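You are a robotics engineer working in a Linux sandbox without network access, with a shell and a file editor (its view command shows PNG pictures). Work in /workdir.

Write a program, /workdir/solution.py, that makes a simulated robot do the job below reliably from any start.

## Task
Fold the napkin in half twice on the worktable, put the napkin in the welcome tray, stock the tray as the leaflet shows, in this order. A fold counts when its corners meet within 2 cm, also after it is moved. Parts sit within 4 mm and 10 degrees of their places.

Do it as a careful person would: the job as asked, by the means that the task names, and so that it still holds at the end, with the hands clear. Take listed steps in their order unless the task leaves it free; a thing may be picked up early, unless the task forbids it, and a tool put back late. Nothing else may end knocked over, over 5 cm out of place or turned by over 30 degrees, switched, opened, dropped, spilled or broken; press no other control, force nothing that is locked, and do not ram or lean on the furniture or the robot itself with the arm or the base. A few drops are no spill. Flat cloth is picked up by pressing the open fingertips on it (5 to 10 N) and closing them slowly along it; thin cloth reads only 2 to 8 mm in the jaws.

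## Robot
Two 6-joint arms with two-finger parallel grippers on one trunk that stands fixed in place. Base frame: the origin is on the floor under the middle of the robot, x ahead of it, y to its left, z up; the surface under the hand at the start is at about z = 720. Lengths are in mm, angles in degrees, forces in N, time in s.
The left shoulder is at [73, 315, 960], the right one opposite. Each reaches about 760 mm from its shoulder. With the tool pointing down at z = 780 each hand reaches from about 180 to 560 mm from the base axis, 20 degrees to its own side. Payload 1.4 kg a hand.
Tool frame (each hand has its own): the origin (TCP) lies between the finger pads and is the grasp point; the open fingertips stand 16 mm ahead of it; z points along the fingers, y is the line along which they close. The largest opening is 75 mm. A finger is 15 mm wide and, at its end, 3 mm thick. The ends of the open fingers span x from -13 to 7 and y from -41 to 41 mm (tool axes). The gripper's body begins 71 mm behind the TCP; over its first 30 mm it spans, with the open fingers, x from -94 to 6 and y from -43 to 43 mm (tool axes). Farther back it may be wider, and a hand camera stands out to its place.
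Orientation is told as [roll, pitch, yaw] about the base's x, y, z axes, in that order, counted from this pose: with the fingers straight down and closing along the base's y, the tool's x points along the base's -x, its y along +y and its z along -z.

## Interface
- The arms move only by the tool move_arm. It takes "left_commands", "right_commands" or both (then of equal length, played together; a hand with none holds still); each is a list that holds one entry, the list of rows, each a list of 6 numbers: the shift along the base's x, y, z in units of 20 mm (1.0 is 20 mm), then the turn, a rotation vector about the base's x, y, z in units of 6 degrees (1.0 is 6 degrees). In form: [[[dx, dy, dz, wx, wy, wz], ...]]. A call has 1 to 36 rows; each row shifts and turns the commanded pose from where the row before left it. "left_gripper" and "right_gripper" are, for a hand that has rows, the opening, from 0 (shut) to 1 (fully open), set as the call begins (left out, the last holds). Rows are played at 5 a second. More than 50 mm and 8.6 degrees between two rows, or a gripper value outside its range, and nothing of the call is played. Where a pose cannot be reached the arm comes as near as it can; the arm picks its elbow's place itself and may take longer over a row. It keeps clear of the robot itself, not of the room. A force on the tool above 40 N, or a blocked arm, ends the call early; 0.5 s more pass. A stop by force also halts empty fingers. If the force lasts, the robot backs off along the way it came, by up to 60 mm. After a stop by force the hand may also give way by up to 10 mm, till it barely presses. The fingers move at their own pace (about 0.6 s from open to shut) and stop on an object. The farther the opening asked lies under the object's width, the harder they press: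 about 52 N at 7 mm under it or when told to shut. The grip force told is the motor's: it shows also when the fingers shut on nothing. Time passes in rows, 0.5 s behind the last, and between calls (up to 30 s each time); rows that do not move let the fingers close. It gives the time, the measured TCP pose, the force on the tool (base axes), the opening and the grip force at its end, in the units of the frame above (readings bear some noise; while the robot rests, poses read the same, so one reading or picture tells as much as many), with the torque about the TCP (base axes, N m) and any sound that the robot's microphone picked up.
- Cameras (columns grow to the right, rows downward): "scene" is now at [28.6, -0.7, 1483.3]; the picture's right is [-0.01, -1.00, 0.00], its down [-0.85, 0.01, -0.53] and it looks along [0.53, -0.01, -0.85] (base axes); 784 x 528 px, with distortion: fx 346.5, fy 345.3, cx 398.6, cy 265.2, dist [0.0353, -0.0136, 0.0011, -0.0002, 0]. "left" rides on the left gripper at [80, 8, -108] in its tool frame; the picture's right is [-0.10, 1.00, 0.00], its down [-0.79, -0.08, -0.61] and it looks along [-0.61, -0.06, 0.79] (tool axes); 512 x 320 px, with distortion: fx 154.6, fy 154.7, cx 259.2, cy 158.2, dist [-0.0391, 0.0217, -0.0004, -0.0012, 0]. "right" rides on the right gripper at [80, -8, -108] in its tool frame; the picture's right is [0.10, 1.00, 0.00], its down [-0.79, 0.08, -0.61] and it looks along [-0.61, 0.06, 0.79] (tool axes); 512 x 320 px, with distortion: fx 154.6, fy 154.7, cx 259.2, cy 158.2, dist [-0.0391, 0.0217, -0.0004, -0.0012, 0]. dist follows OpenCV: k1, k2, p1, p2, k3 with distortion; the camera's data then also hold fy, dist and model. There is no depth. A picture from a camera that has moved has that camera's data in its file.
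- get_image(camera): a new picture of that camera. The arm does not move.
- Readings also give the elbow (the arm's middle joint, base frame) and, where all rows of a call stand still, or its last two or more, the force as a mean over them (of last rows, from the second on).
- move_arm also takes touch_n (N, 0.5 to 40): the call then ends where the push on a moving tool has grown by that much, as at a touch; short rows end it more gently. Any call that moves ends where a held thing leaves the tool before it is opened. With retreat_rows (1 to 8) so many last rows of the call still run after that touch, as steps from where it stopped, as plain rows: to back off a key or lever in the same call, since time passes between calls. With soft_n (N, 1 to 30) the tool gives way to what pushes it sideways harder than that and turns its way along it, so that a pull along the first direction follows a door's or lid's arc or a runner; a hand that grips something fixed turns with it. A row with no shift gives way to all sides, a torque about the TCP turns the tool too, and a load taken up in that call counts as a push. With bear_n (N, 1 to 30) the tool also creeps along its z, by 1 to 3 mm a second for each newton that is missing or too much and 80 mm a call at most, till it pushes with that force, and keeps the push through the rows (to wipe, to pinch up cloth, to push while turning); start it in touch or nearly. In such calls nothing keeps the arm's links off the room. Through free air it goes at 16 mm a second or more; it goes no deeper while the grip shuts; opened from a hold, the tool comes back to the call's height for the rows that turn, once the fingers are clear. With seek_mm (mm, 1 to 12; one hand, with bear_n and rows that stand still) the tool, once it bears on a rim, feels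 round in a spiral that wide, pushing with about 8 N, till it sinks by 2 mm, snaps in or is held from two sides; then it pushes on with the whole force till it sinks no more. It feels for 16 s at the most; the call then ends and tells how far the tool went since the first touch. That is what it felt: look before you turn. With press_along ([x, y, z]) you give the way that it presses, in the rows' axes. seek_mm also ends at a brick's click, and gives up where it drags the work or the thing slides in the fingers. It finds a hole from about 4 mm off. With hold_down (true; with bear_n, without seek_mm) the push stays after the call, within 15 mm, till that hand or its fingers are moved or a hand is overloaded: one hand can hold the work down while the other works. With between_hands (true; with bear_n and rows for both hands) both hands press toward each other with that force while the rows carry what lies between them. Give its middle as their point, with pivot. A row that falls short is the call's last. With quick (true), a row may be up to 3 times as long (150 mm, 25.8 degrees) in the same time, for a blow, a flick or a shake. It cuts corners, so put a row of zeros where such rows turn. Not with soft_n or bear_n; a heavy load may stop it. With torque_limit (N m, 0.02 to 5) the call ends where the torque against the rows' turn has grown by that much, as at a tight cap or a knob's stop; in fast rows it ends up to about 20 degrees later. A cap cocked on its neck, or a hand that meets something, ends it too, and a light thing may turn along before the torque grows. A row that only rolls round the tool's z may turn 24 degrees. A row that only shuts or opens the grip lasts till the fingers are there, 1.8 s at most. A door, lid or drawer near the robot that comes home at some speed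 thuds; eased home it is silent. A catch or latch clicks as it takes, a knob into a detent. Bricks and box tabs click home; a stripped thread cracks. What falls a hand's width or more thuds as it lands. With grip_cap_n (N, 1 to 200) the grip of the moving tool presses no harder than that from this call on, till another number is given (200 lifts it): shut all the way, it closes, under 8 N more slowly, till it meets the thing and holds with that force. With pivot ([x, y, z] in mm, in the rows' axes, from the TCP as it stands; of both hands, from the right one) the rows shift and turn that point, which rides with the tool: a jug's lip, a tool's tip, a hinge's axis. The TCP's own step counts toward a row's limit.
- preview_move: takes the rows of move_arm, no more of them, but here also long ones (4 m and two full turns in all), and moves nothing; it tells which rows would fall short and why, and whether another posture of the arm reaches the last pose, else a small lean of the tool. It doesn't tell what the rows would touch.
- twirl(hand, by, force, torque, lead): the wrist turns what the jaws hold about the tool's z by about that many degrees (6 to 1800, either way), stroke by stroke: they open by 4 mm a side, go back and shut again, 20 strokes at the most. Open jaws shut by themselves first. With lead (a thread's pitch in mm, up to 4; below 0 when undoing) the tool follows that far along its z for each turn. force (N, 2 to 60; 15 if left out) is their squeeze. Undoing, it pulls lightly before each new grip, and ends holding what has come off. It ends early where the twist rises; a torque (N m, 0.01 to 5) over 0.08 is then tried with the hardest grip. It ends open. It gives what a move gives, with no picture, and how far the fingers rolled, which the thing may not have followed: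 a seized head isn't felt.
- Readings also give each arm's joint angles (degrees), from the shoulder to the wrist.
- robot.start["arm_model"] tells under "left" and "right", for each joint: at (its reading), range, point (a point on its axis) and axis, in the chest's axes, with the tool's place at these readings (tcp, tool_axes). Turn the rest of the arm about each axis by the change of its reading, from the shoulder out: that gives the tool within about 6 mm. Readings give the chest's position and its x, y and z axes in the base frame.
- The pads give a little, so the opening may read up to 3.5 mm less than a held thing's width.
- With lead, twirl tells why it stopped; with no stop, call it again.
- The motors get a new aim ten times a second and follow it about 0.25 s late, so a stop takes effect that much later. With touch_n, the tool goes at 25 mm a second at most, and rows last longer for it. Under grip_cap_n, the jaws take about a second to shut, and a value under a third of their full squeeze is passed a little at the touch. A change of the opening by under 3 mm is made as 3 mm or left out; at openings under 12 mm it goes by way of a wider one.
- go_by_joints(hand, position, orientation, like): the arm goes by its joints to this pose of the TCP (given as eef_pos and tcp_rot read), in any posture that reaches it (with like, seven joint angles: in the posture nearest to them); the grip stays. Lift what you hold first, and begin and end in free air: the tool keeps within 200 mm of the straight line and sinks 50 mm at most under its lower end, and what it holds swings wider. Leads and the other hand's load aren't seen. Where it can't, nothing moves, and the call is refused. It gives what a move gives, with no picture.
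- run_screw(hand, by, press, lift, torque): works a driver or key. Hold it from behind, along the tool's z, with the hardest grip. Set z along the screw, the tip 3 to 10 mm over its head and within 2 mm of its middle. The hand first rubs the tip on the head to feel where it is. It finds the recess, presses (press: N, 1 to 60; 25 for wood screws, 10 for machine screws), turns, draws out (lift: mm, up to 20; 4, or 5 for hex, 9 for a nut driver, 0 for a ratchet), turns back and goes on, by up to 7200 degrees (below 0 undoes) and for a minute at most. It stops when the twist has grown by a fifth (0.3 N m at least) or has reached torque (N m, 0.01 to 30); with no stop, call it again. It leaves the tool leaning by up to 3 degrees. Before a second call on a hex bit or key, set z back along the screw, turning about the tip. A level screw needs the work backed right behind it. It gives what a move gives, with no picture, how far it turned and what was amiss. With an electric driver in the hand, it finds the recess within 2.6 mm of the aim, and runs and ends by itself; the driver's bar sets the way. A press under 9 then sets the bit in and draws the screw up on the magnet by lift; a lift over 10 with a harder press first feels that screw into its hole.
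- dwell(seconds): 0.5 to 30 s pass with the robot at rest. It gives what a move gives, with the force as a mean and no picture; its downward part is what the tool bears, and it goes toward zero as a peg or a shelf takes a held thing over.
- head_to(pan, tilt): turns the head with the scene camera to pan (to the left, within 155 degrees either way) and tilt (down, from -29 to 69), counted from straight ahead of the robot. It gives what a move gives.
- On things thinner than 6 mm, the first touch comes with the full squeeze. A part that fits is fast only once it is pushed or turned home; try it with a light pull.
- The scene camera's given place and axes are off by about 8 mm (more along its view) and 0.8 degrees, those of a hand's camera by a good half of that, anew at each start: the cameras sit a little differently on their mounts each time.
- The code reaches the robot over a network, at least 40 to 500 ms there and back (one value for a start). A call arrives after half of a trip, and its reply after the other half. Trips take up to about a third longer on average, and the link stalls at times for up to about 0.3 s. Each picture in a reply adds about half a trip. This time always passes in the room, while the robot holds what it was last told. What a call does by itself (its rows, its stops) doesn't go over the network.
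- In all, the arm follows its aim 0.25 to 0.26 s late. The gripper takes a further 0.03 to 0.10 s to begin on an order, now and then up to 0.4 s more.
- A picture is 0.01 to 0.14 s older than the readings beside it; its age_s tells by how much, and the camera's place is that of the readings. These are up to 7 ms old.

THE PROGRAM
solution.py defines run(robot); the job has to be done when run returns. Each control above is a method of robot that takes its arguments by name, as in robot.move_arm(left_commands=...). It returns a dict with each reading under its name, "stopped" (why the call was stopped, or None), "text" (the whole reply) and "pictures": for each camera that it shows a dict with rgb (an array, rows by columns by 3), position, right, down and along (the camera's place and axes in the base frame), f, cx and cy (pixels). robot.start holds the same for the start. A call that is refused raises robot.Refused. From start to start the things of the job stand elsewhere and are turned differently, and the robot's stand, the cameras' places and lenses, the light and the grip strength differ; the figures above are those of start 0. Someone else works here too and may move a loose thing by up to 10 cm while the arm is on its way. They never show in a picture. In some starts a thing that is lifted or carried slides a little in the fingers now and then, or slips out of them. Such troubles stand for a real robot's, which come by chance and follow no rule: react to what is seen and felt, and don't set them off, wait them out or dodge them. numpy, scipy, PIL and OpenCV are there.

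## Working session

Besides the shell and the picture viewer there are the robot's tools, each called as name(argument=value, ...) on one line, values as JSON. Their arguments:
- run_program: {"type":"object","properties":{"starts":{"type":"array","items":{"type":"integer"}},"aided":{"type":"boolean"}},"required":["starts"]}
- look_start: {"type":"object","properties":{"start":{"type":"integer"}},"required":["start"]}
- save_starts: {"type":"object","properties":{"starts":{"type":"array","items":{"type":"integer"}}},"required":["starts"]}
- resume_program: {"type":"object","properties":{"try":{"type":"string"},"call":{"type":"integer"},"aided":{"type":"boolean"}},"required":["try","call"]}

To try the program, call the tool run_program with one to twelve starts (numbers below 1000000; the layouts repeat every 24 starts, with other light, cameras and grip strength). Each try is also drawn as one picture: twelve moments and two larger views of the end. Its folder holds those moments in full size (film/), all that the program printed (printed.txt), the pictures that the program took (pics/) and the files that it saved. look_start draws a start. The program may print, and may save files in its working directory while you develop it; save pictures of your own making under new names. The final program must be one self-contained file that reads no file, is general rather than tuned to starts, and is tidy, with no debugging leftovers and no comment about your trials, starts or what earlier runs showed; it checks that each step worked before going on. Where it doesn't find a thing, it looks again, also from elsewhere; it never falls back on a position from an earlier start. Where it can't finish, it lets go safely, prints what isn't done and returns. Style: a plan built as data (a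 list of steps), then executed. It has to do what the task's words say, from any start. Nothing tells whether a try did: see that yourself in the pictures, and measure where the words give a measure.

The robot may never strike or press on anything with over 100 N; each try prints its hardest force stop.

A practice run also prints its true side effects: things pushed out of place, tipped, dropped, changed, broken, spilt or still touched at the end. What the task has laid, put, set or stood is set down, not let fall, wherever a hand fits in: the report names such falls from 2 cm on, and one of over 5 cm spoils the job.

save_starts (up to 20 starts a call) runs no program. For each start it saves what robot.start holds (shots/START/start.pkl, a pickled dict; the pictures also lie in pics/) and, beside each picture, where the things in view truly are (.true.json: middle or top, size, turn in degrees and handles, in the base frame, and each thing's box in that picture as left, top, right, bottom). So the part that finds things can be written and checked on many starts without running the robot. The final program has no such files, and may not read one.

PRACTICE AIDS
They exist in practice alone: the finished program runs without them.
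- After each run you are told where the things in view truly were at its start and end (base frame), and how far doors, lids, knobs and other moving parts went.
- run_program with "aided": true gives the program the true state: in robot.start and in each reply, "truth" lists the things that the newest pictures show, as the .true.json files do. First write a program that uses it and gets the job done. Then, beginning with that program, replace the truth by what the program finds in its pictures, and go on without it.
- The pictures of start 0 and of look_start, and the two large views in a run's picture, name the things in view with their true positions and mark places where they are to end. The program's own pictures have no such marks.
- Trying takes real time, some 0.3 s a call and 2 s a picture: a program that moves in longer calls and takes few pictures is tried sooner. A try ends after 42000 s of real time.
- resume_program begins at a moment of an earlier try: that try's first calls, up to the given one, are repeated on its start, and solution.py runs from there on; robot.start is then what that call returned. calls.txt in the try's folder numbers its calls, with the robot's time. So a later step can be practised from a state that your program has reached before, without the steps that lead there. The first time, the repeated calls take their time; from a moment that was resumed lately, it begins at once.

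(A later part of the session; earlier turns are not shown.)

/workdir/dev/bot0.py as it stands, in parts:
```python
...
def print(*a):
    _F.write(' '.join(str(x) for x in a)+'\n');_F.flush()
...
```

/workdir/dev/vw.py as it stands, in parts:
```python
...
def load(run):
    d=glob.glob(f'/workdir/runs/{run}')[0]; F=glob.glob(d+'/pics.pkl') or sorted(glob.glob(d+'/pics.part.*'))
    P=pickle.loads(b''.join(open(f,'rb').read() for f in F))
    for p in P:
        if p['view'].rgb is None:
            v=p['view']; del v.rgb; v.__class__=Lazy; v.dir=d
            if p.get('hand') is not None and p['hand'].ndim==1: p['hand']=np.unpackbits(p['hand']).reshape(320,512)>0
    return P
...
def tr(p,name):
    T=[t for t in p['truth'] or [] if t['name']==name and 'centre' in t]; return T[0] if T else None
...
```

run_program(starts=[1009,1011,1012,1013,1014,1016,1018,1021,1023,1025,1027,1029], aided=true)

```text
start 1009: the program ran to its end; ended at 4323 s after 1868 calls; force stops 0; side effects: none; picture: runs/114_start1009/film.png
truly, at the start (base frame, mm): napkin middle [457.0, -60.0, 742.0], its own corners [[462.0, -62.0, 720.0], [503.0, -140.0, 725.0], [401.0, -94.0, 721.0], [464.0, 32.0, 721.0]], 20% lying open; worktable top [660.0, -105.0, 720.0], turned -90.0 degrees; welcome tray top [431.0, -384.0, 726.0], turned -90.0 degrees; welcome tray middle [494.0, -384.0, 734.0], turned -90.0 degrees; schnapps flask middle [609.0, 392.0, 740.0], turned 180.0 degrees; cranberry jam jar middle [654.0, 196.0, 740.0], turned 95.0 degrees; apricot jam jar middle [322.0, 159.0, 753.0], turned 1.0 degrees; little honey jar middle [534.0, 312.0, 753.0], turned -153.0 degrees; pewter cup middle [360.0, 285.0, 751.0], turned 122.0 degrees; pewter cup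 middle [420.0, 270.0, 751.0], turned -90.0 degrees; souvenir cow bell middle [420.0, 190.0, 757.0], turned -90.0 degrees; wooden heart middle [369.0, 155.0, 759.0], turned 92.0 degrees; pantry board middle [460.0, 230.0, 724.0], turned -90.0 degrees
truly, at the end (base frame, mm): napkin middle [443.0, -46.0, 722.0], its own corners [[585.0, 100.0, 721.0], [293.0, 95.0, 725.0], [301.0, -203.0, 724.0], [586.0, -174.0, 723.0]], 95% lying open; worktable top [660.0, -105.0, 720.0], turned -90.0 degrees; welcome tray top [386.0, -374.0, 726.0], turned -89.0 degrees; welcome tray middle [449.0, -373.0, 734.0], turned -89.0 degrees; schnapps flask middle [609.0, 392.0, 740.0], turned 180.0 degrees; cranberry jam jar middle [654.0, 196.0, 740.0], turned 95.0 degrees; apricot jam jar middle [322.0, 159.0, 753.0], turned 1.0 degrees; little honey jar middle [534.0, 312.0, 753.0], turned -153.0 degrees; pewter cup middle [360.0, 285.0, 751.0], turned 122.0 degrees; pewter cup middle [420.0, 270.0, 751.0], turned -90.0 degrees; souvenir cow bell middle [420.0, 190.0, 757.0], turned -90.0 degrees; wooden heart middle [361.0, 202.0, 739.0], turned -137.0 degrees

start 1011: the program ran to its end; ended at 4279 s after 1660 calls; force stops 0; side effects: none; picture: runs/114_start1011/film.png
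truly, at the start (base frame, mm): napkin middle [457.0, 40.0, 742.0], its own corners [[462.0, 38.0, 720.0], [503.0, -40.0, 725.0], [401.0, 6.0, 721.0], [464.0, 132.0, 721.0]], 20% lying open; worktable top [660.0, -5.0, 720.0], turned -90.0 degrees; welcome tray top [536.0, -342.0, 726.0], turned 124.0 degrees; welcome tray middle [484.0, -378.0, 734.0], turned 124.0 degrees; schnapps flask middle [494.0, 492.0, 740.0], turned -1.0 degrees; cranberry jam jar middle [652.0, 255.0, 740.0], turned 93.0 degrees; apricot jam jar middle [351.0, 200.0, 740.0], turned 1.0 degrees; little honey jar middle [495.0, 290.0, 753.0], turned -90.0 degrees; pewter cup middle [495.0, 370.0, 751.0], turned -90.0 degrees; pewter cup middle [367.0, 412.0, 751.0], turned 123.0 degrees; souvenir cow bell middle [420.0, 290.0, 757.0], turned -90.0 degrees; wooden heart middle [280.0, 363.0, 730.0], turned 129.0 degrees; pantry board middle [460.0, 330.0, 724.0], turned -90.0 degrees
truly, at the end (base frame, mm): napkin middle [448.0, 24.0, 725.0], its own corners [[540.0, 67.0, 725.0], [343.0, 130.0, 744.0], [288.0, -107.0, 724.0], [568.0, -96.0, 720.0]], 77% lying open; worktable top [660.0, -5.0, 720.0], turned -90.0 degrees; welcome tray top [536.0, -342.0, 726.0], turned 124.0 degrees; welcome tray middle [484.0, -378.0, 734.0], turned 124.0 degrees; schnapps flask middle [494.0, 492.0, 740.0], turned -1.0 degrees; cranberry jam jar middle [652.0, 255.0, 740.0], turned 93.0 degrees; apricot jam jar middle [350.0, 202.0, 740.0], turned -1.0 degrees; little honey jar middle [495.0, 290.0, 753.0], turned -90.0 degrees; pewter cup middle [495.0, 370.0, 751.0], turned -90.0 degrees; pewter cup middle [367.0, 412.0, 751.0], turned 123.0 degrees; souvenir cow bell middle [420.0, 290.0,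 757.0], turned -90.0 degrees; wooden heart middle [280.0, 363.0, 730.0], turned 129.0 degrees; welcome tray leaflet middle [783.0, 50.0, 853.0], turned -88.0 degrees; pantry board middle [460.0, 330.0, 724.0], turned -90.0 degrees

start 1012: the program ran to its end; ended at 2881 s after 1154 calls; force stops 0; side effects: none; picture: runs/114_start1012/film.png
truly, at the start (base frame, mm): napkin middle [507.0, -60.0, 742.0], its own corners [[512.0, -62.0, 720.0], [553.0, -140.0, 725.0], [451.0, -94.0, 721.0], [514.0, 32.0, 721.0]], 20% lying open; worktable top [710.0, -105.0, 720.0], turned -90.0 degrees; welcome tray top [546.0, -400.0, 726.0], turned 156.0 degrees; welcome tray middle [520.0, -457.0, 734.0], turned 156.0 degrees; schnapps flask middle [651.0, 252.0, 790.0], turned -50.0 degrees; cranberry jam jar middle [388.0, 215.0, 753.0], turned 89.0 degrees; apricot jam jar middle [316.0, 316.0, 740.0], turned -93.0 degrees; little honey jar middle [545.0, 190.0, 753.0], turned -90.0 degrees; pewter cup middle [560.0, 358.0, 736.0], turned -4.0 degrees; pewter cup middle [647.0, 361.0, 736.0], turned 178.0 degrees; souvenir cow bell middle [470.0, 190.0, 757.0], turned -90.0 degrees; wooden heart middle [434.0, 311.0, 759.0], turned -64.0 degrees; pantry board middle [510.0, 230.0, 724.0], turned -90.0 degrees
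truly, at the end (base frame, mm): napkin middle [537.0, -386.0, 729.0], its own corners [[452.0, -437.0, 728.0], [451.0, -435.0, 729.0], [460.0, -442.0, 738.0], [457.0, -440.0, 728.0]], 26% lying open; worktable top [710.0, -105.0, 720.0], turned -90.0 degrees; welcome tray top [531.0, -376.0, 726.0], turned 163.0 degrees; welcome tray middle [513.0, -437.0, 734.0], turned 163.0 degrees; schnapps flask middle [553.0, -599.0, 787.0], turned -106.0 degrees; cranberry jam jar middle [499.0, -583.0, 750.0], turned 3.0 degrees; apricot jam jar middle [444.0, -567.0, 750.0], turned 99.0 degrees; little honey jar middle [392.0, -551.0, 750.0], turned -117.0 degrees; pewter cup middle [571.0, -534.0, 748.0], turned -132.0 degrees; pewter cup middle [412.0, -487.0, 748.0], turned -112.0 degrees; souvenir cow bell middle [519.0, -518.0, 754.0], turned -15.0 degrees; wooden heart middle [462.0, -504.0, 756.0], turned -18.0 degrees
The napkin is folded twice and lies in the stocked tray.

start 1013: the program ran to its end; ended at 1637 s after 733 calls; force stops 0; side effects: none; picture: runs/114_start1013/film.png
truly, at the start (base frame, mm): napkin middle [457.0, 40.0, 742.0], its own corners [[462.0, 38.0, 720.0], [503.0, -40.0, 725.0], [401.0, 6.0, 721.0], [464.0, 132.0, 721.0]], 20% lying open; worktable top [660.0, -5.0, 720.0], turned -90.0 degrees; welcome tray top [485.0, -279.0, 726.0], turned 180.0 degrees; welcome tray middle [485.0, -342.0, 734.0], turned 180.0 degrees; schnapps flask middle [541.0, 495.0, 740.0], turned 1.0 degrees; cranberry jam jar middle [592.0, 264.0, 753.0], turned -176.0 degrees; apricot jam jar middle [258.0, 251.0, 739.0], turned 107.0 degrees; little honey jar middle [644.0, 383.0, 740.0], turned -89.0 degrees; pewter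 cup middle [487.0, 371.0, 751.0], turned -88.0 degrees; pewter cup middle [398.0, 463.0, 736.0], turned -8.0 degrees; souvenir cow bell middle [415.0, 288.0, 757.0], turned -88.0 degrees; wooden heart middle [311.0, 468.0, 730.0], turned 8.0 degrees; pantry board middle [454.0, 329.0, 724.0], turned -88.0 degrees
truly, at the end (base frame, mm): napkin middle [495.0, -268.0, 729.0], its own corners [[427.0, -197.0, 731.0], [427.0, -199.0, 730.0], [423.0, -199.0, 727.0], [424.0, -206.0, 736.0]], 26% lying open; worktable top [660.0, -5.0, 720.0], turned -90.0 degrees; welcome tray top [485.0, -279.0, 726.0], turned 180.0 degrees; welcome tray middle [485.0, -342.0, 734.0], turned 180.0 degrees; schnapps flask middle [566.0, -487.0, 787.0], turned 144.0 degrees; cranberry jam jar middle [512.0, -487.0, 750.0], turned -146.0 degrees; apricot jam jar middle [458.0, -489.0, 750.0], turned 127.0 degrees; little honey jar middle [401.0, -489.0, 750.0], turned 170.0 degrees; pewter cup middle [567.0, -419.0, 748.0], turned -97.0 degrees; pewter cup middle [403.0, -420.0, 748.0], turned 113.0 degrees; souvenir cow bell middle [513.0, -422.0, 754.0], turned -1.0 degrees; wooden heart middle [457.0, -419.0, 756.0], turned -1.0 degrees
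The napkin is folded twice and lies in the stocked tray.

start 1014: the program ran to its end; ended at 4410 s after 1862 calls; force stops 0; side effects: none; picture: runs/114_start1014/film.png
truly, at the start (base frame, mm): napkin middle [507.0, 40.0, 742.0], its own corners [[512.0, 38.0, 720.0], [553.0, -40.0, 725.0], [451.0, 6.0, 721.0], [514.0, 132.0, 721.0]], 20% lying open; worktable top [710.0, -5.0, 720.0], turned -90.0 degrees; welcome tray top [526.0, -356.0, 726.0], turned 30.0 degrees; welcome tray middle [494.0, -302.0, 734.0], turned 30.0 degrees; schnapps flask middle [604.0, 418.0, 790.0], turned 39.0 degrees; cranberry jam jar middle [688.0, 304.0, 740.0], turned 89.0 degrees; apricot jam jar middle [392.0, 195.0, 740.0], turned 7.0 degrees; little honey jar middle [530.0, 292.0, 753.0], turned -86.0 degrees; pewter cup middle [525.0, 372.0, 751.0], turned -86.0 degrees; pewter cup middle [357.0, 353.0, 751.0], turned 159.0 degrees; souvenir cow bell middle [441.0, 409.0, 757.0], turned -107.0 degrees; wooden heart middle [313.0, 444.0, 729.0], turned 37.0 degrees; pantry board middle [493.0, 330.0, 724.0], turned -86.0 degrees
truly, at the end (base frame, mm): napkin middle [520.0, 69.0, 722.0], its own corners [[641.0, 202.0, 721.0], [669.0, -39.0, 721.0], [389.0, -95.0, 726.0], [370.0, 190.0, 725.0]], 85% lying open; worktable top [710.0, -5.0, 720.0], turned -90.0 degrees; welcome tray middle [509.0, -326.0, 734.0], turned 31.0 degrees; schnapps flask middle [604.0, 418.0, 790.0], turned 39.0 degrees; cranberry jam jar middle [688.0, 304.0, 740.0], turned 89.0 degrees; apricot jam jar middle [414.0, 500.0, 744.0], turned 93.0 degrees; little honey jar middle [530.0, 292.0, 753.0], turned -86.0 degrees; pewter cup middle [525.0, 372.0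, 751.0], turned -86.0 degrees; pewter cup middle [357.0, 353.0, 751.0], turned 159.0 degrees; souvenir cow bell middle [441.0, 409.0, 757.0], turned -107.0 degrees; wooden heart middle [313.0, 444.0, 729.0], turned 37.0 degrees; pantry board middle [493.0, 330.0, 724.0], turned -86.0 degrees; welcome tray leaflet middle [852.0, -76.0, 853.0], turned -96.0 degrees

start 1016: the program ran to its end; ended at 4255 s after 1842 calls; force stops 1, the hardest at 46 N; side effects: none; picture: runs/114_start1016/film.png
truly, at the start (base frame, mm): napkin middle [457.0, -110.0, 742.0], its own corners [[462.0, -112.0, 720.0], [503.0, -190.0, 725.0], [401.0, -144.0, 721.0], [464.0, -18.0, 721.0]], 20% lying open; worktable top [660.0, -155.0, 720.0], turned -90.0 degrees; welcome tray top [424.0, -521.0, 726.0], turned -109.0 degrees; welcome tray middle [484.0, -542.0, 734.0], turned -109.0 degrees; schnapps flask middle [545.0, 251.0, 790.0], turned -126.0 degrees; cranberry jam jar middle [601.0, 118.0, 753.0], turned 89.0 degrees; apricot jam jar middle [313.0, 124.0, 753.0], turned -146.0 degrees; little honey jar middle [595.0, 184.0, 753.0], turned -83.0 degrees; pewter cup middle [263.0, 209.0, 736.0], turned -89.0 degrees; pewter cup middle [462.0, 259.0, 751.0], turned -26.0 degrees; souvenir cow bell middle [420.0, 140.0, 757.0], turned -90.0 degrees; wooden heart middle [370.0, 313.0, 730.0], turned 179.0 degrees; pantry board middle [460.0, 180.0, 724.0], turned -90.0 degrees
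truly, at the end (base frame, mm): napkin middle [444.0, -91.0, 722.0], its own corners [[586.0, 47.0, 721.0], [566.0, -197.0, 721.0], [302.0, -179.0, 721.0], [295.0, 51.0, 721.0]], 86% lying open; worktable top [660.0, -155.0, 720.0], turned -90.0 degrees; welcome tray top [403.0, -434.0, 726.0], turned -109.0 degrees; welcome tray middle [463.0, -455.0, 734.0], turned -109.0 degrees; schnapps flask middle [545.0, 251.0, 790.0], turned -126.0 degrees; cranberry jam jar middle [601.0, 118.0, 753.0], turned 89.0 degrees; apricot jam jar middle [313.0, 124.0, 753.0], turned -146.0 degrees; little honey jar middle [595.0, 184.0, 753.0], turned -83.0 degrees; pewter cup middle [263.0, 209.0, 736.0], turned -89.0 degrees; pewter cup middle [462.0, 259.0, 751.0], turned -26.0 degrees; souvenir cow bell middle [420.0, 140.0, 757.0], turned -90.0 degrees; wooden heart middle [370.0, 313.0, 730.0], turned 179.0 degrees; pantry board middle [460.0, 180.0, 724.0], turned -90.0 degrees; welcome tray leaflet middle [811.0, -83.0, 853.0], turned -79.0 degrees

start 1018: the program ran to its end; ended at 4685 s after 1725 calls; force stops 0; side effects: none; picture: runs/114_start1018/film.png
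truly, at the start (base frame, mm): napkin middle [507.0, -10.0, 742.0], its own corners [[512.0, -12.0, 720.0], [553.0, -90.0, 725.0], [451.0, -44.0, 721.0], [514.0, 82.0, 721.0]], 20% lying open; worktable top [710.0, -55.0, 720.0], turned -90.0 degrees; welcome tray top [593.0, -430.0, 726.0], turned 83.0 degrees; welcome tray middle [530.0, -422.0, 734.0], turned 83.0 degrees; schnapps flask middle [624.0, 436.0, 740.0], turned 179.0 degrees; cranberry jam jar middle [652.0, 237.0, 753.0], turned -150.0 degrees; apricot jam jar middle [380.0, 210.0, 753.0], turned -137.0 degrees; little honey jar middle [545.0, 240.0, 753.0], turned -90.0 degrees; pewter cup middle [712.0, 300.0, 736.0], turned -105.0 degrees; pewter cup middle [471.0, 343.0, 751.0], turned 57.0 degrees; souvenir cow bell middle [314.0, 311.0, 736.0], turned -90.0 degrees; wooden heart middle [353.0, 429.0, 730.0], turned -170.0 degrees; pantry board middle [510.0, 280.0, 724.0], turned -90.0 degrees
truly, at the end (base frame, mm): napkin middle [486.0, 39.0, 723.0], its own corners [[620.0, -108.0, 723.0], [605.0, 122.0, 743.0], [353.0, 141.0, 721.0], [353.0, -77.0, 728.0]], 82% lying open; worktable top [710.0, -55.0, 720.0], turned -90.0 degrees; welcome tray top [593.0, -430.0, 726.0], turned 83.0 degrees; welcome tray middle [530.0, -422.0, 734.0], turned 83.0 degrees; schnapps flask middle [624.0, 436.0, 740.0], turned 179.0 degrees; cranberry jam jar middle [651.0, 238.0, 753.0], turned -151.0 degrees; apricot jam jar middle [380.0, 222.0, 753.0], turned -147.0 degrees; little honey jar middle [544.0, 242.0, 753.0], turned -91.0 degrees; pewter cup middle [712.0, 300.0, 736.0], turned -105.0 degrees; pewter cup middle [472.0, 346.0, 751.0], turned 56.0 degrees; souvenir cow bell middle [314.0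, 311.0, 736.0], turned -90.0 degrees; pantry board middle [510.0, 282.0, 724.0], turned -91.0 degrees; welcome tray leaflet middle [798.0, -53.0, 853.0], turned -92.0 degrees

start 1021: the program ran to its end; ended at 1685 s after 835 calls; force stops 0; side effects: none; picture: runs/114_start1021/film.png
truly, at the start (base frame, mm): napkin middle [454.0, -25.0, 744.0], its own corners [[460.0, -11.0, 721.0], [500.0, -105.0, 721.0], [404.0, -33.0, 721.0], [461.0, 56.0, 721.0]], 20% lying open; worktable top [660.0, -55.0, 720.0], turned -90.0 degrees; welcome tray top [493.0, -224.0, 726.0], turned 180.0 degrees; welcome tray middle [492.0, -287.0, 734.0], turned 180.0 degrees; schnapps flask middle [686.0, 344.0, 740.0], turned 92.0 degrees; cranberry jam jar middle [660.0, 233.0, 740.0], turned -89.0 degrees; apricot jam jar middle [358.0, 226.0, 753.0], turned -20.0 degrees; little honey jar middle [495.0, 243.0, 753.0], turned -88.0 degrees; pewter cup middle [485.0, 360.0, 751.0], turned 12.0 degrees; pewter cup middle [418.0, 320.0, 751.0], turned -88.0 degrees; souvenir cow bell middle [363.0, 360.0, 757.0], turned 123.0 degrees; wooden heart middle [320.0, 304.0, 759.0], turned -89.0 degrees; pantry board middle [459.0, 282.0, 724.0], turned -88.0 degrees
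truly, at the end (base frame, mm): napkin middle [501.0, -240.0, 731.0], its own corners [[557.0, -163.0, 727.0], [572.0, -173.0, 731.0], [594.0, -197.0, 727.0], [561.0, -166.0, 727.0]], 28% lying open; worktable top [660.0, -55.0, 720.0], turned -90.0 degrees; welcome tray top [487.0, -245.0, 726.0], turned 179.0 degrees; welcome tray middle [487.0, -308.0, 734.0], turned 179.0 degrees; schnapps flask middle [567.0, -455.0, 787.0], turned -11.0 degrees; cranberry jam jar middle [511.0, -454.0, 750.0], turned 125.0 degrees; apricot jam jar middle [459.0, -455.0, 750.0], turned -119.0 degrees; little honey jar middle [404.0, -454.0, 750.0], turned 176.0 degrees; pewter cup middle [403.0, -386.0, 748.0], turned -37.0 degrees; pewter cup middle [567.0, -388.0, 748.0], turned -88.0 degrees; souvenir cow bell middle [513.0, -386.0, 754.0], turned 0.0 degrees; wooden heart middle [455.0, -385.0, 756.0], turned 179.0 degrees
The napkin is folded twice and lies in the stocked tray.

start 1023: the program ran to its end; ended at 2954 s after 1301 calls; force stops 0; side effects: none; picture: runs/114_start1023/film.png
truly, at the start (base frame, mm): napkin middle [507.0, -60.0, 742.0], its own corners [[512.0, -62.0, 720.0], [553.0, -140.0, 725.0], [451.0, -94.0, 721.0], [514.0, 32.0, 721.0]], 20% lying open; worktable top [710.0, -105.0, 720.0], turned -90.0 degrees; welcome tray top [545.0, -476.0, 726.0], turned -4.0 degrees; welcome tray middle [549.0, -413.0, 734.0], turned -4.0 degrees; schnapps flask middle [635.0, 318.0, 790.0], turned -113.0 degrees; cranberry jam jar middle [474.0, 312.0, 753.0], turned -102.0 degrees; apricot jam jar middle [382.0, 152.0, 753.0], turned -159.0 degrees; little honey jar middle [563.0, 196.0, 753.0], turned -88.0 degrees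; pewter cup middle [379.0, 249.0, 751.0], turned -171.0 degrees; pewter cup middle [551.0, 310.0, 751.0], turned 51.0 degrees; souvenir cow bell middle [488.0, 194.0, 757.0], turned -88.0 degrees; wooden heart middle [405.0, 305.0, 759.0], turned -119.0 degrees; pantry board middle [526.0, 235.0, 724.0], turned -88.0 degrees
truly, at the end (base frame, mm): napkin middle [517.0, -470.0, 731.0], its own corners [[459.0, -385.0, 730.0], [458.0, -399.0, 732.0], [452.0, -400.0, 731.0], [474.0, -415.0, 733.0]], 26% lying open; worktable top [710.0, -105.0, 720.0], turned -90.0 degrees; welcome tray top [512.0, -476.0, 726.0], turned -5.0 degrees; welcome tray middle [518.0, -413.0, 734.0], turned -5.0 degrees; schnapps flask middle [446.0, -262.0, 787.0], turned 179.0 degrees; cranberry jam jar middle [504.0, -266.0, 750.0], turned -172.0 degrees; apricot jam jar middle [558.0, -270.0, 750.0], turned 97.0 degrees; little honey jar middle [610.0, -275.0, 750.0], turned 36.0 degrees; pewter cup middle [379.0, 249.0, 751.0], turned -171.0 degrees; pewter cup middle [551.0, 310.0, 751.0], turned 51.0 degrees; souvenir cow bell middle [488.0, 194.0, 757.0], turned -88.0 degrees; wooden heart middle [388.0, 5.0, 735.0], turned 96.0 degrees
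Stopped: stopped in row 13 (right hand): the held thing left the tool; the commanded pose is now the measured one. Not done: set the heart and the bell in the tray; set the cups in the tray; check the parts in the tray; leave the tray where it stood

start 1025: the program ran to its end; ended at 5081 s after 2018 calls; force stops 0; side effects: none; picture: runs/114_start1025/film.png
truly, at the start (base frame, mm): napkin middle [457.0, 90.0, 742.0], its own corners [[462.0, 88.0, 720.0], [503.0, 10.0, 725.0], [401.0, 56.0, 721.0], [464.0, 182.0, 721.0]], 20% lying open; worktable top [660.0, 45.0, 720.0], turned -90.0 degrees; welcome tray top [471.0, -310.0, 726.0], turned -2.0 degrees; welcome tray middle [474.0, -247.0, 734.0], turned -2.0 degrees; schnapps flask middle [688.0, 488.0, 740.0], turned 134.0 degrees; cranberry jam jar middle [660.0, 306.0, 740.0], turned -88.0 degrees; apricot jam jar middle [304.0, 279.0, 749.0], turned 84.0 degrees; little honey jar middle [495.0, 340.0, 753.0], turned -90.0 degrees; pewter cup middle [325.0, 385.0, 751.0], turned -87.0 degrees; pewter cup middle [471.0, 451.0, 751.0], turned -35.0 degrees; souvenir cow bell middle [353.0, 446.0, 757.0], turned -103.0 degrees; wooden heart middle [647.0, 407.0, 730.0], turned -75.0 degrees; pantry board middle [460.0, 380.0, 724.0], turned -90.0 degrees
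truly, at the end (base frame, mm): napkin middle [477.0, -303.0, 730.0], its own corners [[532.0, -221.0, 729.0], [537.0, -247.0, 730.0], [537.0, -221.0, 731.0], [509.0, -228.0, 727.0]], 27% lying open; worktable top [660.0, 45.0, 720.0], turned -90.0 degrees; welcome tray top [471.0, -311.0, 726.0], turned -2.0 degrees; welcome tray middle [474.0, -248.0, 734.0], turned -2.0 degrees; schnapps flask middle [398.0, -100.0, 787.0], turned -164.0 degrees; cranberry jam jar middle [452.0, -100.0, 750.0], turned 32.0 degrees; apricot jam jar middle [509.0, -104.0, 750.0], turned 24.0 degrees; little honey jar middle [564.0, -106.0, 750.0], turned 96.0 degrees; pewter cup middle [560.0, -174.0, 748.0], turned -148.0 degrees; pewter cup middle [394.0, -166.0, 748.0], turned -42.0 degrees; souvenir cow bell middle [448.0, -169.0, 754.0], turned 179.0 degrees; wooden heart middle [507.0, -170.0, 756.0], turned 178.0 degrees
The napkin is folded twice and lies in the stocked tray.

start 1027: the program ran to its end; ended at 3486 s after 1432 calls; force stops 0; side effects: none; picture: runs/114_start1027/film.png
truly, at the start (base frame, mm): napkin middle [507.0, -10.0, 742.0], its own corners [[512.0, -12.0, 720.0], [553.0, -90.0, 725.0], [451.0, -44.0, 721.0], [514.0, 82.0, 721.0]], 20% lying open; worktable top [710.0, -55.0, 720.0], turned -90.0 degrees; welcome tray top [550.0, -429.0, 726.0], turned 11.0 degrees; welcome tray middle [537.0, -367.0, 734.0], turned 11.0 degrees; schnapps flask middle [648.0, 323.0, 790.0], turned -95.0 degrees; cranberry jam jar middle [621.0, 251.0, 753.0], turned -89.0 degrees; apricot jam jar middle [401.0, 247.0, 753.0], turned -89.0 degrees; little honey jar middle [546.0, 250.0, 753.0], turned -89.0 degrees; pewter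 cup middle [551.0, 364.0, 751.0], turned 53.0 degrees; pewter cup middle [470.0, 328.0, 751.0], turned -89.0 degrees; souvenir cow bell middle [396.0, 151.0, 736.0], turned 9.0 degrees; wooden heart middle [329.0, 349.0, 735.0], turned 8.0 degrees; pantry board middle [510.0, 289.0, 724.0], turned -89.0 degrees
truly, at the end (base frame, mm): napkin middle [556.0, -431.0, 730.0], its own corners [[607.0, -351.0, 727.0], [604.0, -347.0, 728.0], [612.0, -347.0, 727.0], [595.0, -346.0, 727.0]], 26% lying open; worktable top [710.0, -55.0, 720.0], turned -90.0 degrees; welcome tray top [550.0, -429.0, 726.0], turned 11.0 degrees; welcome tray middle [537.0, -367.0, 734.0], turned 11.0 degrees; schnapps flask middle [428.0, -242.0, 787.0], turned -144.0 degrees; cranberry jam jar middle [483.0, -229.0, 750.0], turned -116.0 degrees; apricot jam jar middle [537.0, -218.0, 750.0], turned -107.0 degrees; little honey jar middle [589.0, -210.0, 750.0], turned -162.0 degrees; pewter cup middle [443.0, -306.0, 748.0], turned -120.0 degrees; pewter cup middle [604.0, -275.0, 748.0], turned 149.0 degrees; souvenir cow bell middle [497.0, -297.0, 754.0], turned -165.0 degrees; wooden heart middle [550.0, -285.0, 756.0], turned 11.0 degrees
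The napkin is folded twice and lies in the stocked tray.

start 1029: the program ran to its end; ended at 4449 s after 1869 calls; force stops 0; side effects: none; picture: runs/114_start1029/film.png
truly, at the start (base frame, mm): napkin middle [457.0, 90.0, 742.0], its own corners [[462.0, 88.0, 720.0], [503.0, 10.0, 725.0], [401.0, 56.0, 721.0], [464.0, 182.0, 721.0]], 20% lying open; worktable top [660.0, 45.0, 720.0], turned -90.0 degrees; welcome tray top [414.0, -233.0, 726.0], turned -84.0 degrees; welcome tray middle [476.0, -227.0, 734.0], turned -84.0 degrees; schnapps flask middle [650.0, 537.0, 740.0], turned -29.0 degrees; cranberry jam jar middle [659.0, 307.0, 740.0], turned 88.0 degrees; apricot jam jar middle [350.0, 340.0, 753.0], turned -90.0 degrees; little honey jar middle [495.0, 340.0, 753.0], turned -90.0 degrees; pewter cup middle [505.0, 513.0, 736.0], turned -2.0 degrees; pewter cup middle [420.0, 420.0, 751.0], turned -90.0 degrees; souvenir cow bell middle [420.0, 340.0, 757.0], turned -90.0 degrees; wooden heart middle [328.0, 401.0, 759.0], turned -170.0 degrees; pantry board middle [460.0, 380.0, 724.0], turned -90.0 degrees
truly, at the end (base frame, mm): napkin middle [426.0, 74.0, 723.0], its own corners [[292.0, 173.0, 743.0], [281.0, -65.0, 725.0], [564.0, -66.0, 721.0], [566.0, 187.0, 721.0]], 85% lying open; worktable top [660.0, 45.0, 720.0], turned -90.0 degrees; welcome tray top [399.0, -268.0, 726.0], turned -82.0 degrees; welcome tray middle [462.0, -259.0, 734.0], turned -82.0 degrees; schnapps flask middle [650.0, 537.0, 740.0], turned -29.0 degrees; cranberry jam jar middle [659.0, 307.0, 740.0], turned 88.0 degrees; apricot jam jar middle [350.0, 340.0, 753.0], turned -90.0 degrees; little honey jar middle [495.0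, 340.0, 753.0], turned -90.0 degrees; pewter cup middle [505.0, 513.0, 736.0], turned -2.0 degrees; pewter cup middle [420.0, 420.0, 751.0], turned -90.0 degrees; souvenir cow bell middle [420.0, 340.0, 757.0], turned -90.0 degrees; wooden heart middle [328.0, 401.0, 759.0], turned -170.0 degrees; pantry board middle [460.0, 380.0, 724.0], turned -90.0 degrees; welcome tray leaflet middle [804.0, -9.0, 853.0], turned -83.0 degrees
```

```bash
cd /workdir/dev; ./nl.sh 114_start1009 114_start1011 114_start1012 114_start1013 114_start1014 114_start1016 | sed -E 's/\([0-9,|]*\) ([0-9]+:|SPREAD)/ \1/g; s/FOLD_ONCE/F1/; s/FOLD_AGAIN/F2/; s/SWIVEL/SW/; s/PUT_IN_TRAY/TRAY/; s/ [0-9]+:(\.[0-9]+)/ \1/g' | tr -d '\n' | sed -E 's/ +/ /g; s/==/\n==/g; s/(=F\([0-9,|]*\) g[0-9,]*)/\1\n/g; s/ \.[0-9]+ (F1|F2|SW|PAT|TRAY)/ \1/g'
```

```text
== 114_start100928:.20 T:the napkin is not in the fingers .19 .66 .88 .92 .95 .96 .95 .97 .98 .86 .91 .92(269,288,265,293|3,1,3,1) T:the napkin is not in the fingers .86 .83 .87 .87 .83 .87 .88 .92 .93 .97 SPREAD=T F1=T(143,292,146,295|9,5,1,6) g10,13 SW=T(139,294,143,297|3,7,2,6) g9,14 F2=F(166,136,150,156|14,4,7,6) g26
 .34 .66 514:STOP ! stopped in row 5 (right hand): the held thing l 514:STOP stopped stopped in row 5 (right hand): the held t T:stopped in row 5 (right hand): the held thin .62 .68 .80 .81 .85 .86 .83 .88 .87 .79 .82 .85 .86 .77 .89 .80 .89 .96 .96 .96 .97 .98 SPREAD=T F1=T(142,291,150,299|5,4,4,14) g14,20 SW=T(139,291,144,302|1,6,5,15) g17,20 F2=F(163,144,152,150|16,3,4,6) g24
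 .47 .43 .46 .62 .63 .92 .93 .96 SPREAD=T F1=T(144,290,146,296|5,1,7,11) g11,15 SW=T(144,292,143,298|8,3,6,9) g10,16 F2=F(145,145,160,151|8,5,4,16) g25
 .19 .22 .46 .76 .73 .93 .95 .96 .88 .95 .96 SPREAD=T F1=T(144,291,144,296|5,0,5,7) g9,17 SW=T(139,292,144,298|4,1,2,10) g8,17 F2=T(159,144,148,146|9,8,6,5) g16 PAT=T(160,144,147,146|9,7,7,5) g16 1500:STOP ! stopped in row 4 (right hand): the held thing 1500:STOP stopped stopped in row 4 (right hand): the held T:stopped in row 4 (right hand): the held thin .28 .26 .28 .50 .83 .88 .90 .91(282,276,279,271|6,3,1,5) T:the napkin is not in the fingers .85 .82 .84 .85 .83 .88 .88 .94 .92 .88 .97 .95 .94 .96 .95(276,290,281,291|4,1,3,3)
== 114_start101116:.20 .82 .83 .87 .83 .85 .92 .93 .89 .91 .92 .89 .90 .92 .92 .88 .93 .93 .86 .91 .92 .93 .93 .90 .93 .93 .89 .96 .97 SPREAD=T F1=T(145,291,146,298|5,2,1,5) g3,7 SW=T(142,295,146,297|3,2,1,4) g3,6 F2=F(160,143,150,154|17,2,1,7) g28
 T:the hands cannot hold the napkin there .23 .29 .38 .58 644:STOP ! stopped in row 6 (right hand): the held thing l 644:STOP stopped stopped in row 6 (right hand): the held t T:stopped in row 6 (right hand): the held thin .56 .60 .84 .95 .94 .91 .92 .96 .97 SPREAD=T F1=T(147,293,152,299|3,3,5,14) g9,15 SW=F(144,290,147,302|3,6,5,16) g11,14
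 .49 .50 .44 .51 .88 .95 .96 SPREAD=T F1=F(141,292,152,299|1,3,3,16) g17,28
 .86 .87 .86 1051:STOP ! stopped in row 1 (right hand): the held thing 1051:STOP stopped stopped in row 1 (right hand): the held .97 .99 .99 .91 .96 .96 SPREAD=T F1=T(143,294,148,293|9,3,1,9) g15,28 SW=T(143,297,144,297|1,2,2,8) g15,28 F2=F(149,142,154,159|10,4,1,15) g56
 .17 .20 T:the napkin is not in the fingers .20 .19 .25 .41 .61 .73 .68 T:the napkin is not in the fingers .71 .66 T:the napkin is not in the fingers .68 .60 .32 .55 .60 .81 .78 .82 .78 1586:STOP ! stopped in row 1 (right hand): the held thing 1586:STOP stopped stopped in row 1 (right hand): the held .76 .73 .75 .77
== 114_start101229:.20 .59 .90 .90 .98 SPREAD=T F1=T(145,291,151,302|5,5,3,12) g10,14 SW=T(143,291,144,303|3,8,8,13) g13,15 F2=F(168,145,160,146|11,5,8,8) g28
 T:the napkin is not in the fingers .27 .39 .69 265:STOPstopped stopped in row 1 (left hand): the arm was T:the napkin is not in the fingers .66 .72 .75 .71 .77 .74 .72 .77 .75 .74 .84 .83 .89 .87 .97 .99 .99 SPREAD=T F1=T(152,295,148,293|8,1,6,5) g2,9 SW=T(144,293,141,298|7,1,4,6) g2,9 F2=T(153,143,149,146|5,7,5,6) g12 PAT=T(153,143,149,146|4,7,6,5) g11 TRAY=T(156,140,145,148|5,5,4,5) g14 pick:flask pick:flask T:the flask cannot be set down as it is held pick:flask pick:cranberry pick:apricot pick:apricot pick:apricot T:the honey jar is not where it was seen pick:honey pick:honey pick:heart pick:heart pick:bell pick:bell pick:cup pick:cup pick:cup pick:cup pick:cup T:the cup cannot be set down as it is held pick:cup
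== 114_start101316:.20 T:the napkin is not in the fingers .19 .67 .89 .94 .97 SPREAD=F .97 .98 .00 SPREAD=T F1=T(145,288,144,300|8,6,1,5) g6,7 SW=T(143,294,143,298|6,9,2,4) g6,7 F2=T(153,142,151,150|6,2,4,6) g9 PAT=T(154,143,151,150|6,3,4,6) g9 TRAY=T(154,150,148,149|7,10,2,3) g11 pick:flask pick:flask pick:flask pick:cranberry pick:cranberry pick:apricot pick:apricot T:the apricot jar is seen differently each tim pick:apricot pick:honey pick:honey pick:honey pick:heart pick:heart pick:heart pick:bell pick:bell pick:cup pick:cup pick:cup pick:cup
== 114_start101429:.20 pick:apricot .82 .92 .94 .97 SPREAD=T F1=T(149,288,147,295|4,1,3,5) g3,12 SW=T(143,286,142,294|6,2,4,6) g3,12 F2=F(148,138,160,151|6,2,1,12) g24
 .19 T:the hands cannot hold the napkin there .16 .38 .45 .95 .98 .93 .89 .91 .97 .95 .92 .95 .95 SPREAD=T F1=F(148,292,154,293|8,3,1,4) g9,12
 .88 .82 .88 .81 .94 .98 .92 .91 .97 .95 SPREAD=T F1=F(161,289,157,294|8,4,1,7) g20,28
 .51 T:the hands cannot hold the napkin there .20 .65 .90 .97 .94 SPREAD=T F1=T(150,292,150,298|9,2,3,9) g11,12 SW=T(142,299,144,298|9,5,3,4) g11,13 F2=F(156,146,170,146|9,5,1,13) g30
 .19 .22 .22 .22 .24 .14 .18 .20 .22 .41 .59 .73 .72 T:the napkin is not in the fingers .75 1216:STOP stopped stopped in row 1 (left hand): the arm wa .78 .76 .83 .83 .89 .85 .91 .90 .86 .91 .92 .87 .83 .89 .86 .72 .87 .86 .90 .89 .84 .70 .84 .85 .85 .83 .82 .90 .86 .87 .90 .89 .86 .89 .92 .91 .87 .89(270,284,261,287|4,4,5,2)
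== 114_start101629:.20 .54 .88 .95 .97 .97 SPREAD=T F1=T(143,296,147,295|6,5,2,5) g4,6 SW=T(141,297,144,298|4,6,3,6) g5,6 F2=F(166,143,157,149|10,5,4,6) g23
 .46 .79 .83 .84 .84 307:STOP46 N T:stopped in row 24 (left hand): the force on .93 .88 .93 .97 SPREAD=T F1=T(147,294,143,295|3,2,5,7) g4,9 SW=T(144,294,143,298|4,2,4,7) g3,9 F2=T(150,137,152,148|8,6,7,8) g25 PAT=T(150,137,152,150|7,6,7,8) g26 TRAY=F(178,152,146,160|17,11,9,6) g45
 .42 .88(250,278,280,296|22,10,5,15) T:the napkin is not in the fingers .86 .90 .94 .96 SPREAD=F .93 .94 .97 SPREAD=T F1=T(149,294,147,292|5,3,2,7) g9,15 SW=T(145,294,144,292|1,4,2,5) g9,14 F2=F(160,140,146,149|11,3,4,4) g26
 T:a hand fell short of its way .16 T:the napkin is not in the fingers .16 .23 .31 .65 .63 T:the napkin is not in the fingers .62 .76 .71 .69 .76 .74 .63 .75 .74 .69 .74 .72 .73 .90 .94 .96 SPREAD=T F1=T(146,295,149,290|6,1,4,3) g5,6 SW=T(144,289,144,292|6,2,3,4) g4,5 F2=F(163,140,148,154|16,3,1,5) g21
 .42 .56 .89 .95 .95 SPREAD=T F1=T(146,293,146,295|8,2,1,8) g10,16 SW=T(145,290,137,301|2,3,2,12) g12,17 F2=F(160,146,147,159|20,2,5,6) g28
 .46 .73 .73 1497:STOP ! stopped in row 1 (left hand): the held thing l 1497:STOP stopped stopped in row 1 (left hand): the held t .68 .77 .76 .79 .80 .78 .82 .86 .84 .80 .84 .83 1700:STOP ! stopped in row 1 (right hand): the held thing 1700:STOP stopped stopped in row 1 (right hand): the held T:the napkin is not in the fingers .78 .83 .87 .85 .78 .83 .80 .85
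```

```bash
cd /workdir/dev; cat > nc.sh <<'EOF'
#!/bin/bash
/workdir/dev/nl.sh "$@" | sed -E 's/\([0-9,|]*\) ([0-9]+:|SPREAD)/ \1/g; s/FOLD_ONCE/F1/; s/FOLD_AGAIN/F2/; s/SWIVEL/SW/; s/PUT_IN_TRAY/TRAY/; s/ [0-9]+:(\.[0-9]+)/ \1/g' | tr -d '\n' | sed -E 's/ +/ /g; s/==/\n==/g; s/(=F\([0-9,|]*\) g[0-9,]*)/\1\n/g; s/ \.[0-9]+ (F1|F2|SW|PAT|TRAY)/ \1/g'
EOF
chmod +x nc.sh; ./nc.sh 114_start1018 114_start1021 114_start1023 114_start1025 114_start1027 114_start1029
```

```text
== 114_start101816:.20 .77 .77 .83 .80 .91 .94 .97 .97 .97 .98 .99 SPREAD=T F1=T(148,293,141,293|8,5,0,3) g2,12 SW=T(144,293,142,301|6,7,1,6) g3,10 F2=F(154,143,152,169|13,7,5,14) g32
 .22 .24 .29 .69 .88(247,279,288,288|3,19,25,4) T:the napkin is not in the fingers .83 .77 .85 .84 .67 .83 .83 .86 T:the napkin is not in the fingers .83 .88 .88 .94 .93 .83 .88 .95 .94 .90 .94 .95 .90 .95 .95 773:STOP ! stopped in row 5 (left hand): the held thing le 773:STOP stopped stopped in row 5 (left hand): the held th T:stopped in row 5 (left hand): the held thing .89 .87 .83 .83 .95 .99 .97 .94 .91 .95 .82 .88 .95 .96 .88 .93 .87 .83 .91 .94 .90 .94 .94 .97 .96 .91 .92 .95 .97 .97 .89 .92 .95 .98 .98 .90 .96 .77 T:the napkin is not in the fingers .75 .61 .36 .40 .68 .68 .81 .85 .82 .68 .33 .66 .86 .81 .91 .92(282,295,282,264|19,8,12,1)
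== 114_start102127:.20 .60 .90 .92 .96 SPREAD=T F1=T(142,290,148,295|6,5,7,8) g5,16 SW=T(142,292,143,297|2,5,6,8) g5,14 F2=T(150,143,147,147|10,9,6,3) g17 PAT=T(151,143,147,147|10,9,6,2) g18 TRAY=T(150,166,151,142|5,24,1,16) g53 pick:flask pick:flask pick:flask pick:cranberry pick:cranberry pick:cranberry pick:apricot pick:honey pick:honey pick:heart pick:heart T:the heart cannot be set down as it is held pick:heart pick:heart pick:bell pick:bell pick:cup pick:cup pick:cup pick:cup pick:heart T:the heart cannot be set down as it is held pick:heart pick:heart pick:cup pick:cup
== 114_start102326:.20 .79 .93 .96 .97 SPREAD=T T:the napkin is not in the fingers .92 .97 .00 .00 SPREAD=T F1=T(151,296,148,293|4,1,6,5) g5,10 SW=T(144,299,145,294|0,1,5,1) g6,9 F2=T(149,146,150,151|3,2,5,5) g13 PAT=T(150,146,152,152|2,3,7,6) g11 296:STOP! stopped in row 4 (right hand): the held thing le 296:STOPstopped stopped in row 4 (right hand): the held th T:stopped in row 4 (right hand): the held thin .26 311:STOP! stopped in row 4 (right hand): the held thing le 311:STOPstopped stopped in row 4 (right hand): the held th T:stopped in row 4 (right hand): the held thin .25 325:STOP! stopped in row 6 (right hand): the held thing le 325:STOPstopped stopped in row 6 (right hand): the held th T:stopped in row 6 (right hand): the held thin .27 .19 .20 .19 .43 .47 .77 .69 .67 .72 .90 .92 .93 .90 .94 .94 .92 .93 .92 .69 .87 .90 .89 .84 .95 .96 SPREAD=T F1=T(151,297,148,283|6,6,3,6) g3,20 SW=T(142,299,145,288|2,4,7,6) g4,18 F2=T(148,144,157,149|3,3,3,8) g31 PAT=T(151,147,156,147|2,4,3,8) g33 TRAY=T(163,140,152,151|5,9,0,3) g34 pick:flask pick:flask pick:honey pick:honey T:the honey jar keeps turning in the fingers pick:honey pick:apricot pick:apricot pick:cranberry pick:cranberry pick:heart T:the heart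 cannot be set down as it is held pick:heart T:the heart is not in the fingers pick:heart T:the heart is not in the fingers T:the heart is not where it was seen pick:heart 1176:STOP ! stopped in row 1 (right hand): the held thing 1176:STOP stopped stopped in row 1 (right hand): the held T:the heart is not in the fingers T:the heart is not where it was seen pick:heart T:the heart is not in the fingers T:the heart is not where it was seen pick:heart T:the heart is not in the fingers T:the heart is not where it was seen T:the heart is not where it was seen T:the heart is not where it was seen pick:heart T:the heart is not in the fingers T:the heart is not where it was seen pick:heart T:the heart cannot be set down as it is held pick:heart 1295:STOP ! stopped in row 13 (right hand): the held thing 1295:STOP stopped stopped in row 13 (right hand): the held T:stopped in row 13 (right hand): the held thi T:stopped in row 13 (right hand): the held thi
== 114_start102516:.20 pick:apricot T:the napkin is not in the fingers .22 T:a hand fell short of its way .32 .44 .78 .86 .94 .97 .98 .97 .98 .98 SPREAD=T F1=T(149,291,150,300|10,7,6,8) g10,14 SW=T(141,293,143,303|9,9,4,3) g14,14 F2=F(151,145,160,148|8,6,2,14) g29
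 .49 .68 .82 .79 .91 .90 .84 .88(282,282,235,298|3,5,6,7) T:the corners are out of reach T:the napkin is not in the fingers .86 .83 .92 .95 .96 .90 .94 .95 .91 .94 .95 .78 .79 .80 .84 .82 .90 .96 .96 .88 .89 .94 .93 .86 .89 .84 .77 .82 .85 .88 .85 .85 .80 .81 .81 .82 .89 .87 .86 .92 .90 .86 .86 .91 .88 .86 .89 .87 .85 .89 .87 .85 .92 .91 .92 .95 .94 .87 .93 .94 .92 .89 .95 SPREAD=T F1=T(147,295,147,292|7,9,2,3) g18,28 SW=T(144,294,144,296|7,11,4,1) g19,28 F2=T(151,144,151,151|5,3,1,8) g35 PAT=T(151,145,151,151|5,3,1,8) g36 TRAY=T(152,148,159,155|7,3,2,10) g34 pick:flask pick:flask pick:flask pick:cranberry pick:cranberry pick:cranberry pick:apricot pick:apricot T:the right hand cannot reach pick:apricot pick:honey pick:honey pick:heart pick:heart pick:heart pick:bell 1841:STOP ! stopped in row 1 (left hand): the held thing l 1841:STOP stopped stopped in row 1 (left hand): the held t pick:bell pick:cup pick:cup T:the right hand cannot reach pick:cup pick:cup pick:cup T:the cup cannot be set down as it is held pick:cup
== 114_start102716:.20 pick:bell .73 .89 .93 .97 SPREAD=T F1=T(152,292,148,294|7,3,1,4) g5,13 SW=T(146,291,145,300|10,5,2,1) g5,13 T:the napkin is not where it was seen .50 F2=F(160,145,171,150|12,7,9,19) g43
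 .50 .48 .73 .86 .91 .93 .94 .90 .89 .86 .82 .91 .93 .94 .81 .89 .93 .95 .95 .88 .82 .86 .90 .89 .91 .87 .90 .93 .94 .80 .78 .86 .87 .94 .93 .97 SPREAD=T F1=T(151,290,150,296|7,1,2,7) g5,8 SW=T(144,293,144,301|7,4,1,2) g4,4 F2=T(151,147,151,149|12,3,3,6) g17 PAT=T(152,147,151,149|12,4,3,4) g17 TRAY=T(158,151,153,151|11,7,1,5) g17 pick:flask pick:flask pick:honey pick:honey T:the honey jar keeps turning in the fingers pick:honey pick:apricot pick:cranberry pick:cranberry T:the heart is not where it was seen T:the heart is not where it was seen T:the heart is not where it was seen T:the heart is not where it was seen pick:heart T:the heart cannot be set down as it is held pick:heart pick:heart pick:bell pick:bell pick:cup pick:cup pick:cup pick:cup T:the cup does not go into its pocket pick:cup
== 114_start102929:.20 .80 .81 .87 .83 .92 .96 .97 .96 .97 .98 .95 .97 .99 .99 .94 .94 .97 .97 .84 .89 .86 .77 .69 .74 .83 .88 .83 .60 .80 .82 .81 .76 .79 .86 .81 .84 .87 .84 .75 .74 .75 .82 .76 .77 .85 .84 .83 .89 .86 .79 .84 .85 T:the napkin is not in the fingers .83 .83 .87 .85 .78 .83 .83 .94 .97 .98 SPREAD=T F1=T(145,292,146,292|9,5,3,5) g1,16 SW=T(144,291,144,301|10,4,4,5) g3,14 F2=F(167,146,151,148|19,4,3,3) g31
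 .31 .68 .86 .96 .97 SPREAD=T F1=T(146,283,147,296|8,2,4,10) g2,4 SW=T(141,294,142,297|2,5,5,6) g3,4 F2=F(153,144,164,146|7,4,2,9) g17
 .52 .92 .94 .96 SPREAD=T F1=T(145,288,146,293|6,5,0,7) g8,16 SW=T(144,296,143,294|4,3,4,5) g8,16 F2=F(151,147,180,149|9,13,12,17) g42
 T:a hand fell short of its way .21 .30 T:the napkin is not in the fingers .29 .26 .27 .65 .89 .93 .94 SPREAD=T F1=T(148,284,137,302|7,2,6,11) g12,21 SW=F(150,296,130,302|6,6,10,6) g11,21
 .49 T:the hands cannot hold the napkin there .17 .39 .62 .90 .95 .95 .92 .94 .95(283,283,284,287|14,1,2,8)
```

```bash
cd /workdir/dev; cat t124.py; cat t140.py | head -30; python - <<'EOF'
from vw import *
P=load('114_start1029')
print(len(P)); 
for p in P[8:24]: print(p['n'],p['tag'],[k for k in p if k not in('n','view','tag','truth')])
print(tr(P[20],'napkin'))
EOF
```

```text
from vw import *
ims=[]
for a in sys.argv[1:]:
    r,k=a.split(':'); i,j=map(int,k.split('-'))
    S=[p for p in load(r) if p.get('seen') and p.get('pinches')][i:j]
    for p in S:
        c=p['cloth'].middle; im=top(p,c,210,1.7,723,f"{r[-3:]} {p['n']} {p['cloth'].area/NAPKIN**2:.2f}")
        f=lambda k:(int((c[1]+210-k[1])/1.7),int((c[0]+210-k[0])/1.7))
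        for q in p.get('pinches',[]):
            y=heading(q.yaw+90)*q.opening/2; cv2.line(im,f(q.point-y),f(q.point+y),(0,160,0),2)
        for g in p['grips']: cv2.circle(im,f(g),5,(0,0,0),1)
        ims.append(im)
sheet(ims,6)
from vw import *
ims=[]
for r in sys.argv[1:]:
  for p in load(r):
    if p['tag']=='scene' and p.get('seen'):
        c=p['cloth'].middle; im=top(p,c,185,1.0,723,f"{r[-3:]} {p['n']} {p['cloth'].area/NAPKIN**2:.2f} {tr(p,'napkin')['lies_open']}")
        f=lambda k:(int((c[1]+185-k[1])),int((c[0]+185-k[0])))
        for q in p.get('pinches',[]):
            y=heading(q.yaw+90)*q.opening/2; cv2.line(im,f(q.point-y),f(q.point+y),(0,160,0),2)
        ims.append(im)
sheet(ims,4)
402
28 scene ['parts', 'cloth', 'tray']
29 scene ['parts', 'cloth', 'tray', 'grips', 'layers', 'open_corner', 'seen', 'pinches']
32 left ['pose', 'read', 'opening', 'fit', 'raw']
33 right ['pose', 'read', 'opening', 'fit', 'raw']
53 scene ['parts', 'cloth', 'tray', 'grips', 'layers', 'open_corner', 'seen', 'pinches']
55 left ['pose', 'read', 'opening', 'fit', 'raw']
56 right ['pose', 'read', 'opening', 'fit', 'raw']
68 scene ['parts', 'cloth', 'tray', 'grips', 'layers', 'open_corner', 'seen', 'pinches']
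70 left ['pose', 'read', 'opening', 'fit', 'raw']
71 right ['pose', 'read', 'opening', 'fit', 'raw']
83 scene ['parts', 'cloth', 'tray', 'grips', 'layers', 'open_corner', 'seen', 'pinches']
85 left ['pose', 'read', 'opening', 'fit', 'raw']
86 right ['pose', 'read', 'opening', 'fit', 'raw']
97 scene ['parts', 'cloth', 'tray', 'grips', 'layers', 'open_corner', 'seen']
98 scene ['parts', 'cloth', 'tray', 'grips', 'layers', 'open_corner', 'seen', 'pinches']
100 left ['pose', 'read', 'opening', 'fit', 'raw']
{'name': 'napkin', 'centre': [471.0, 80.0, 722.0], 'corners': [[361.0, 251.0, 724.0], [306.0, -39.0, 723.0], [597.0, -89.0, 721.0], [574.0, 208.0, 721.0]], 'top_z': 738.0, 'own_corners': [[504.0, 186.0, 721.0], [597.0, -89.0, 721.0], [306.0, -39.0, 723.0], [361.0, 251.0, 724.0]], 'lies_open': 0.85}
```

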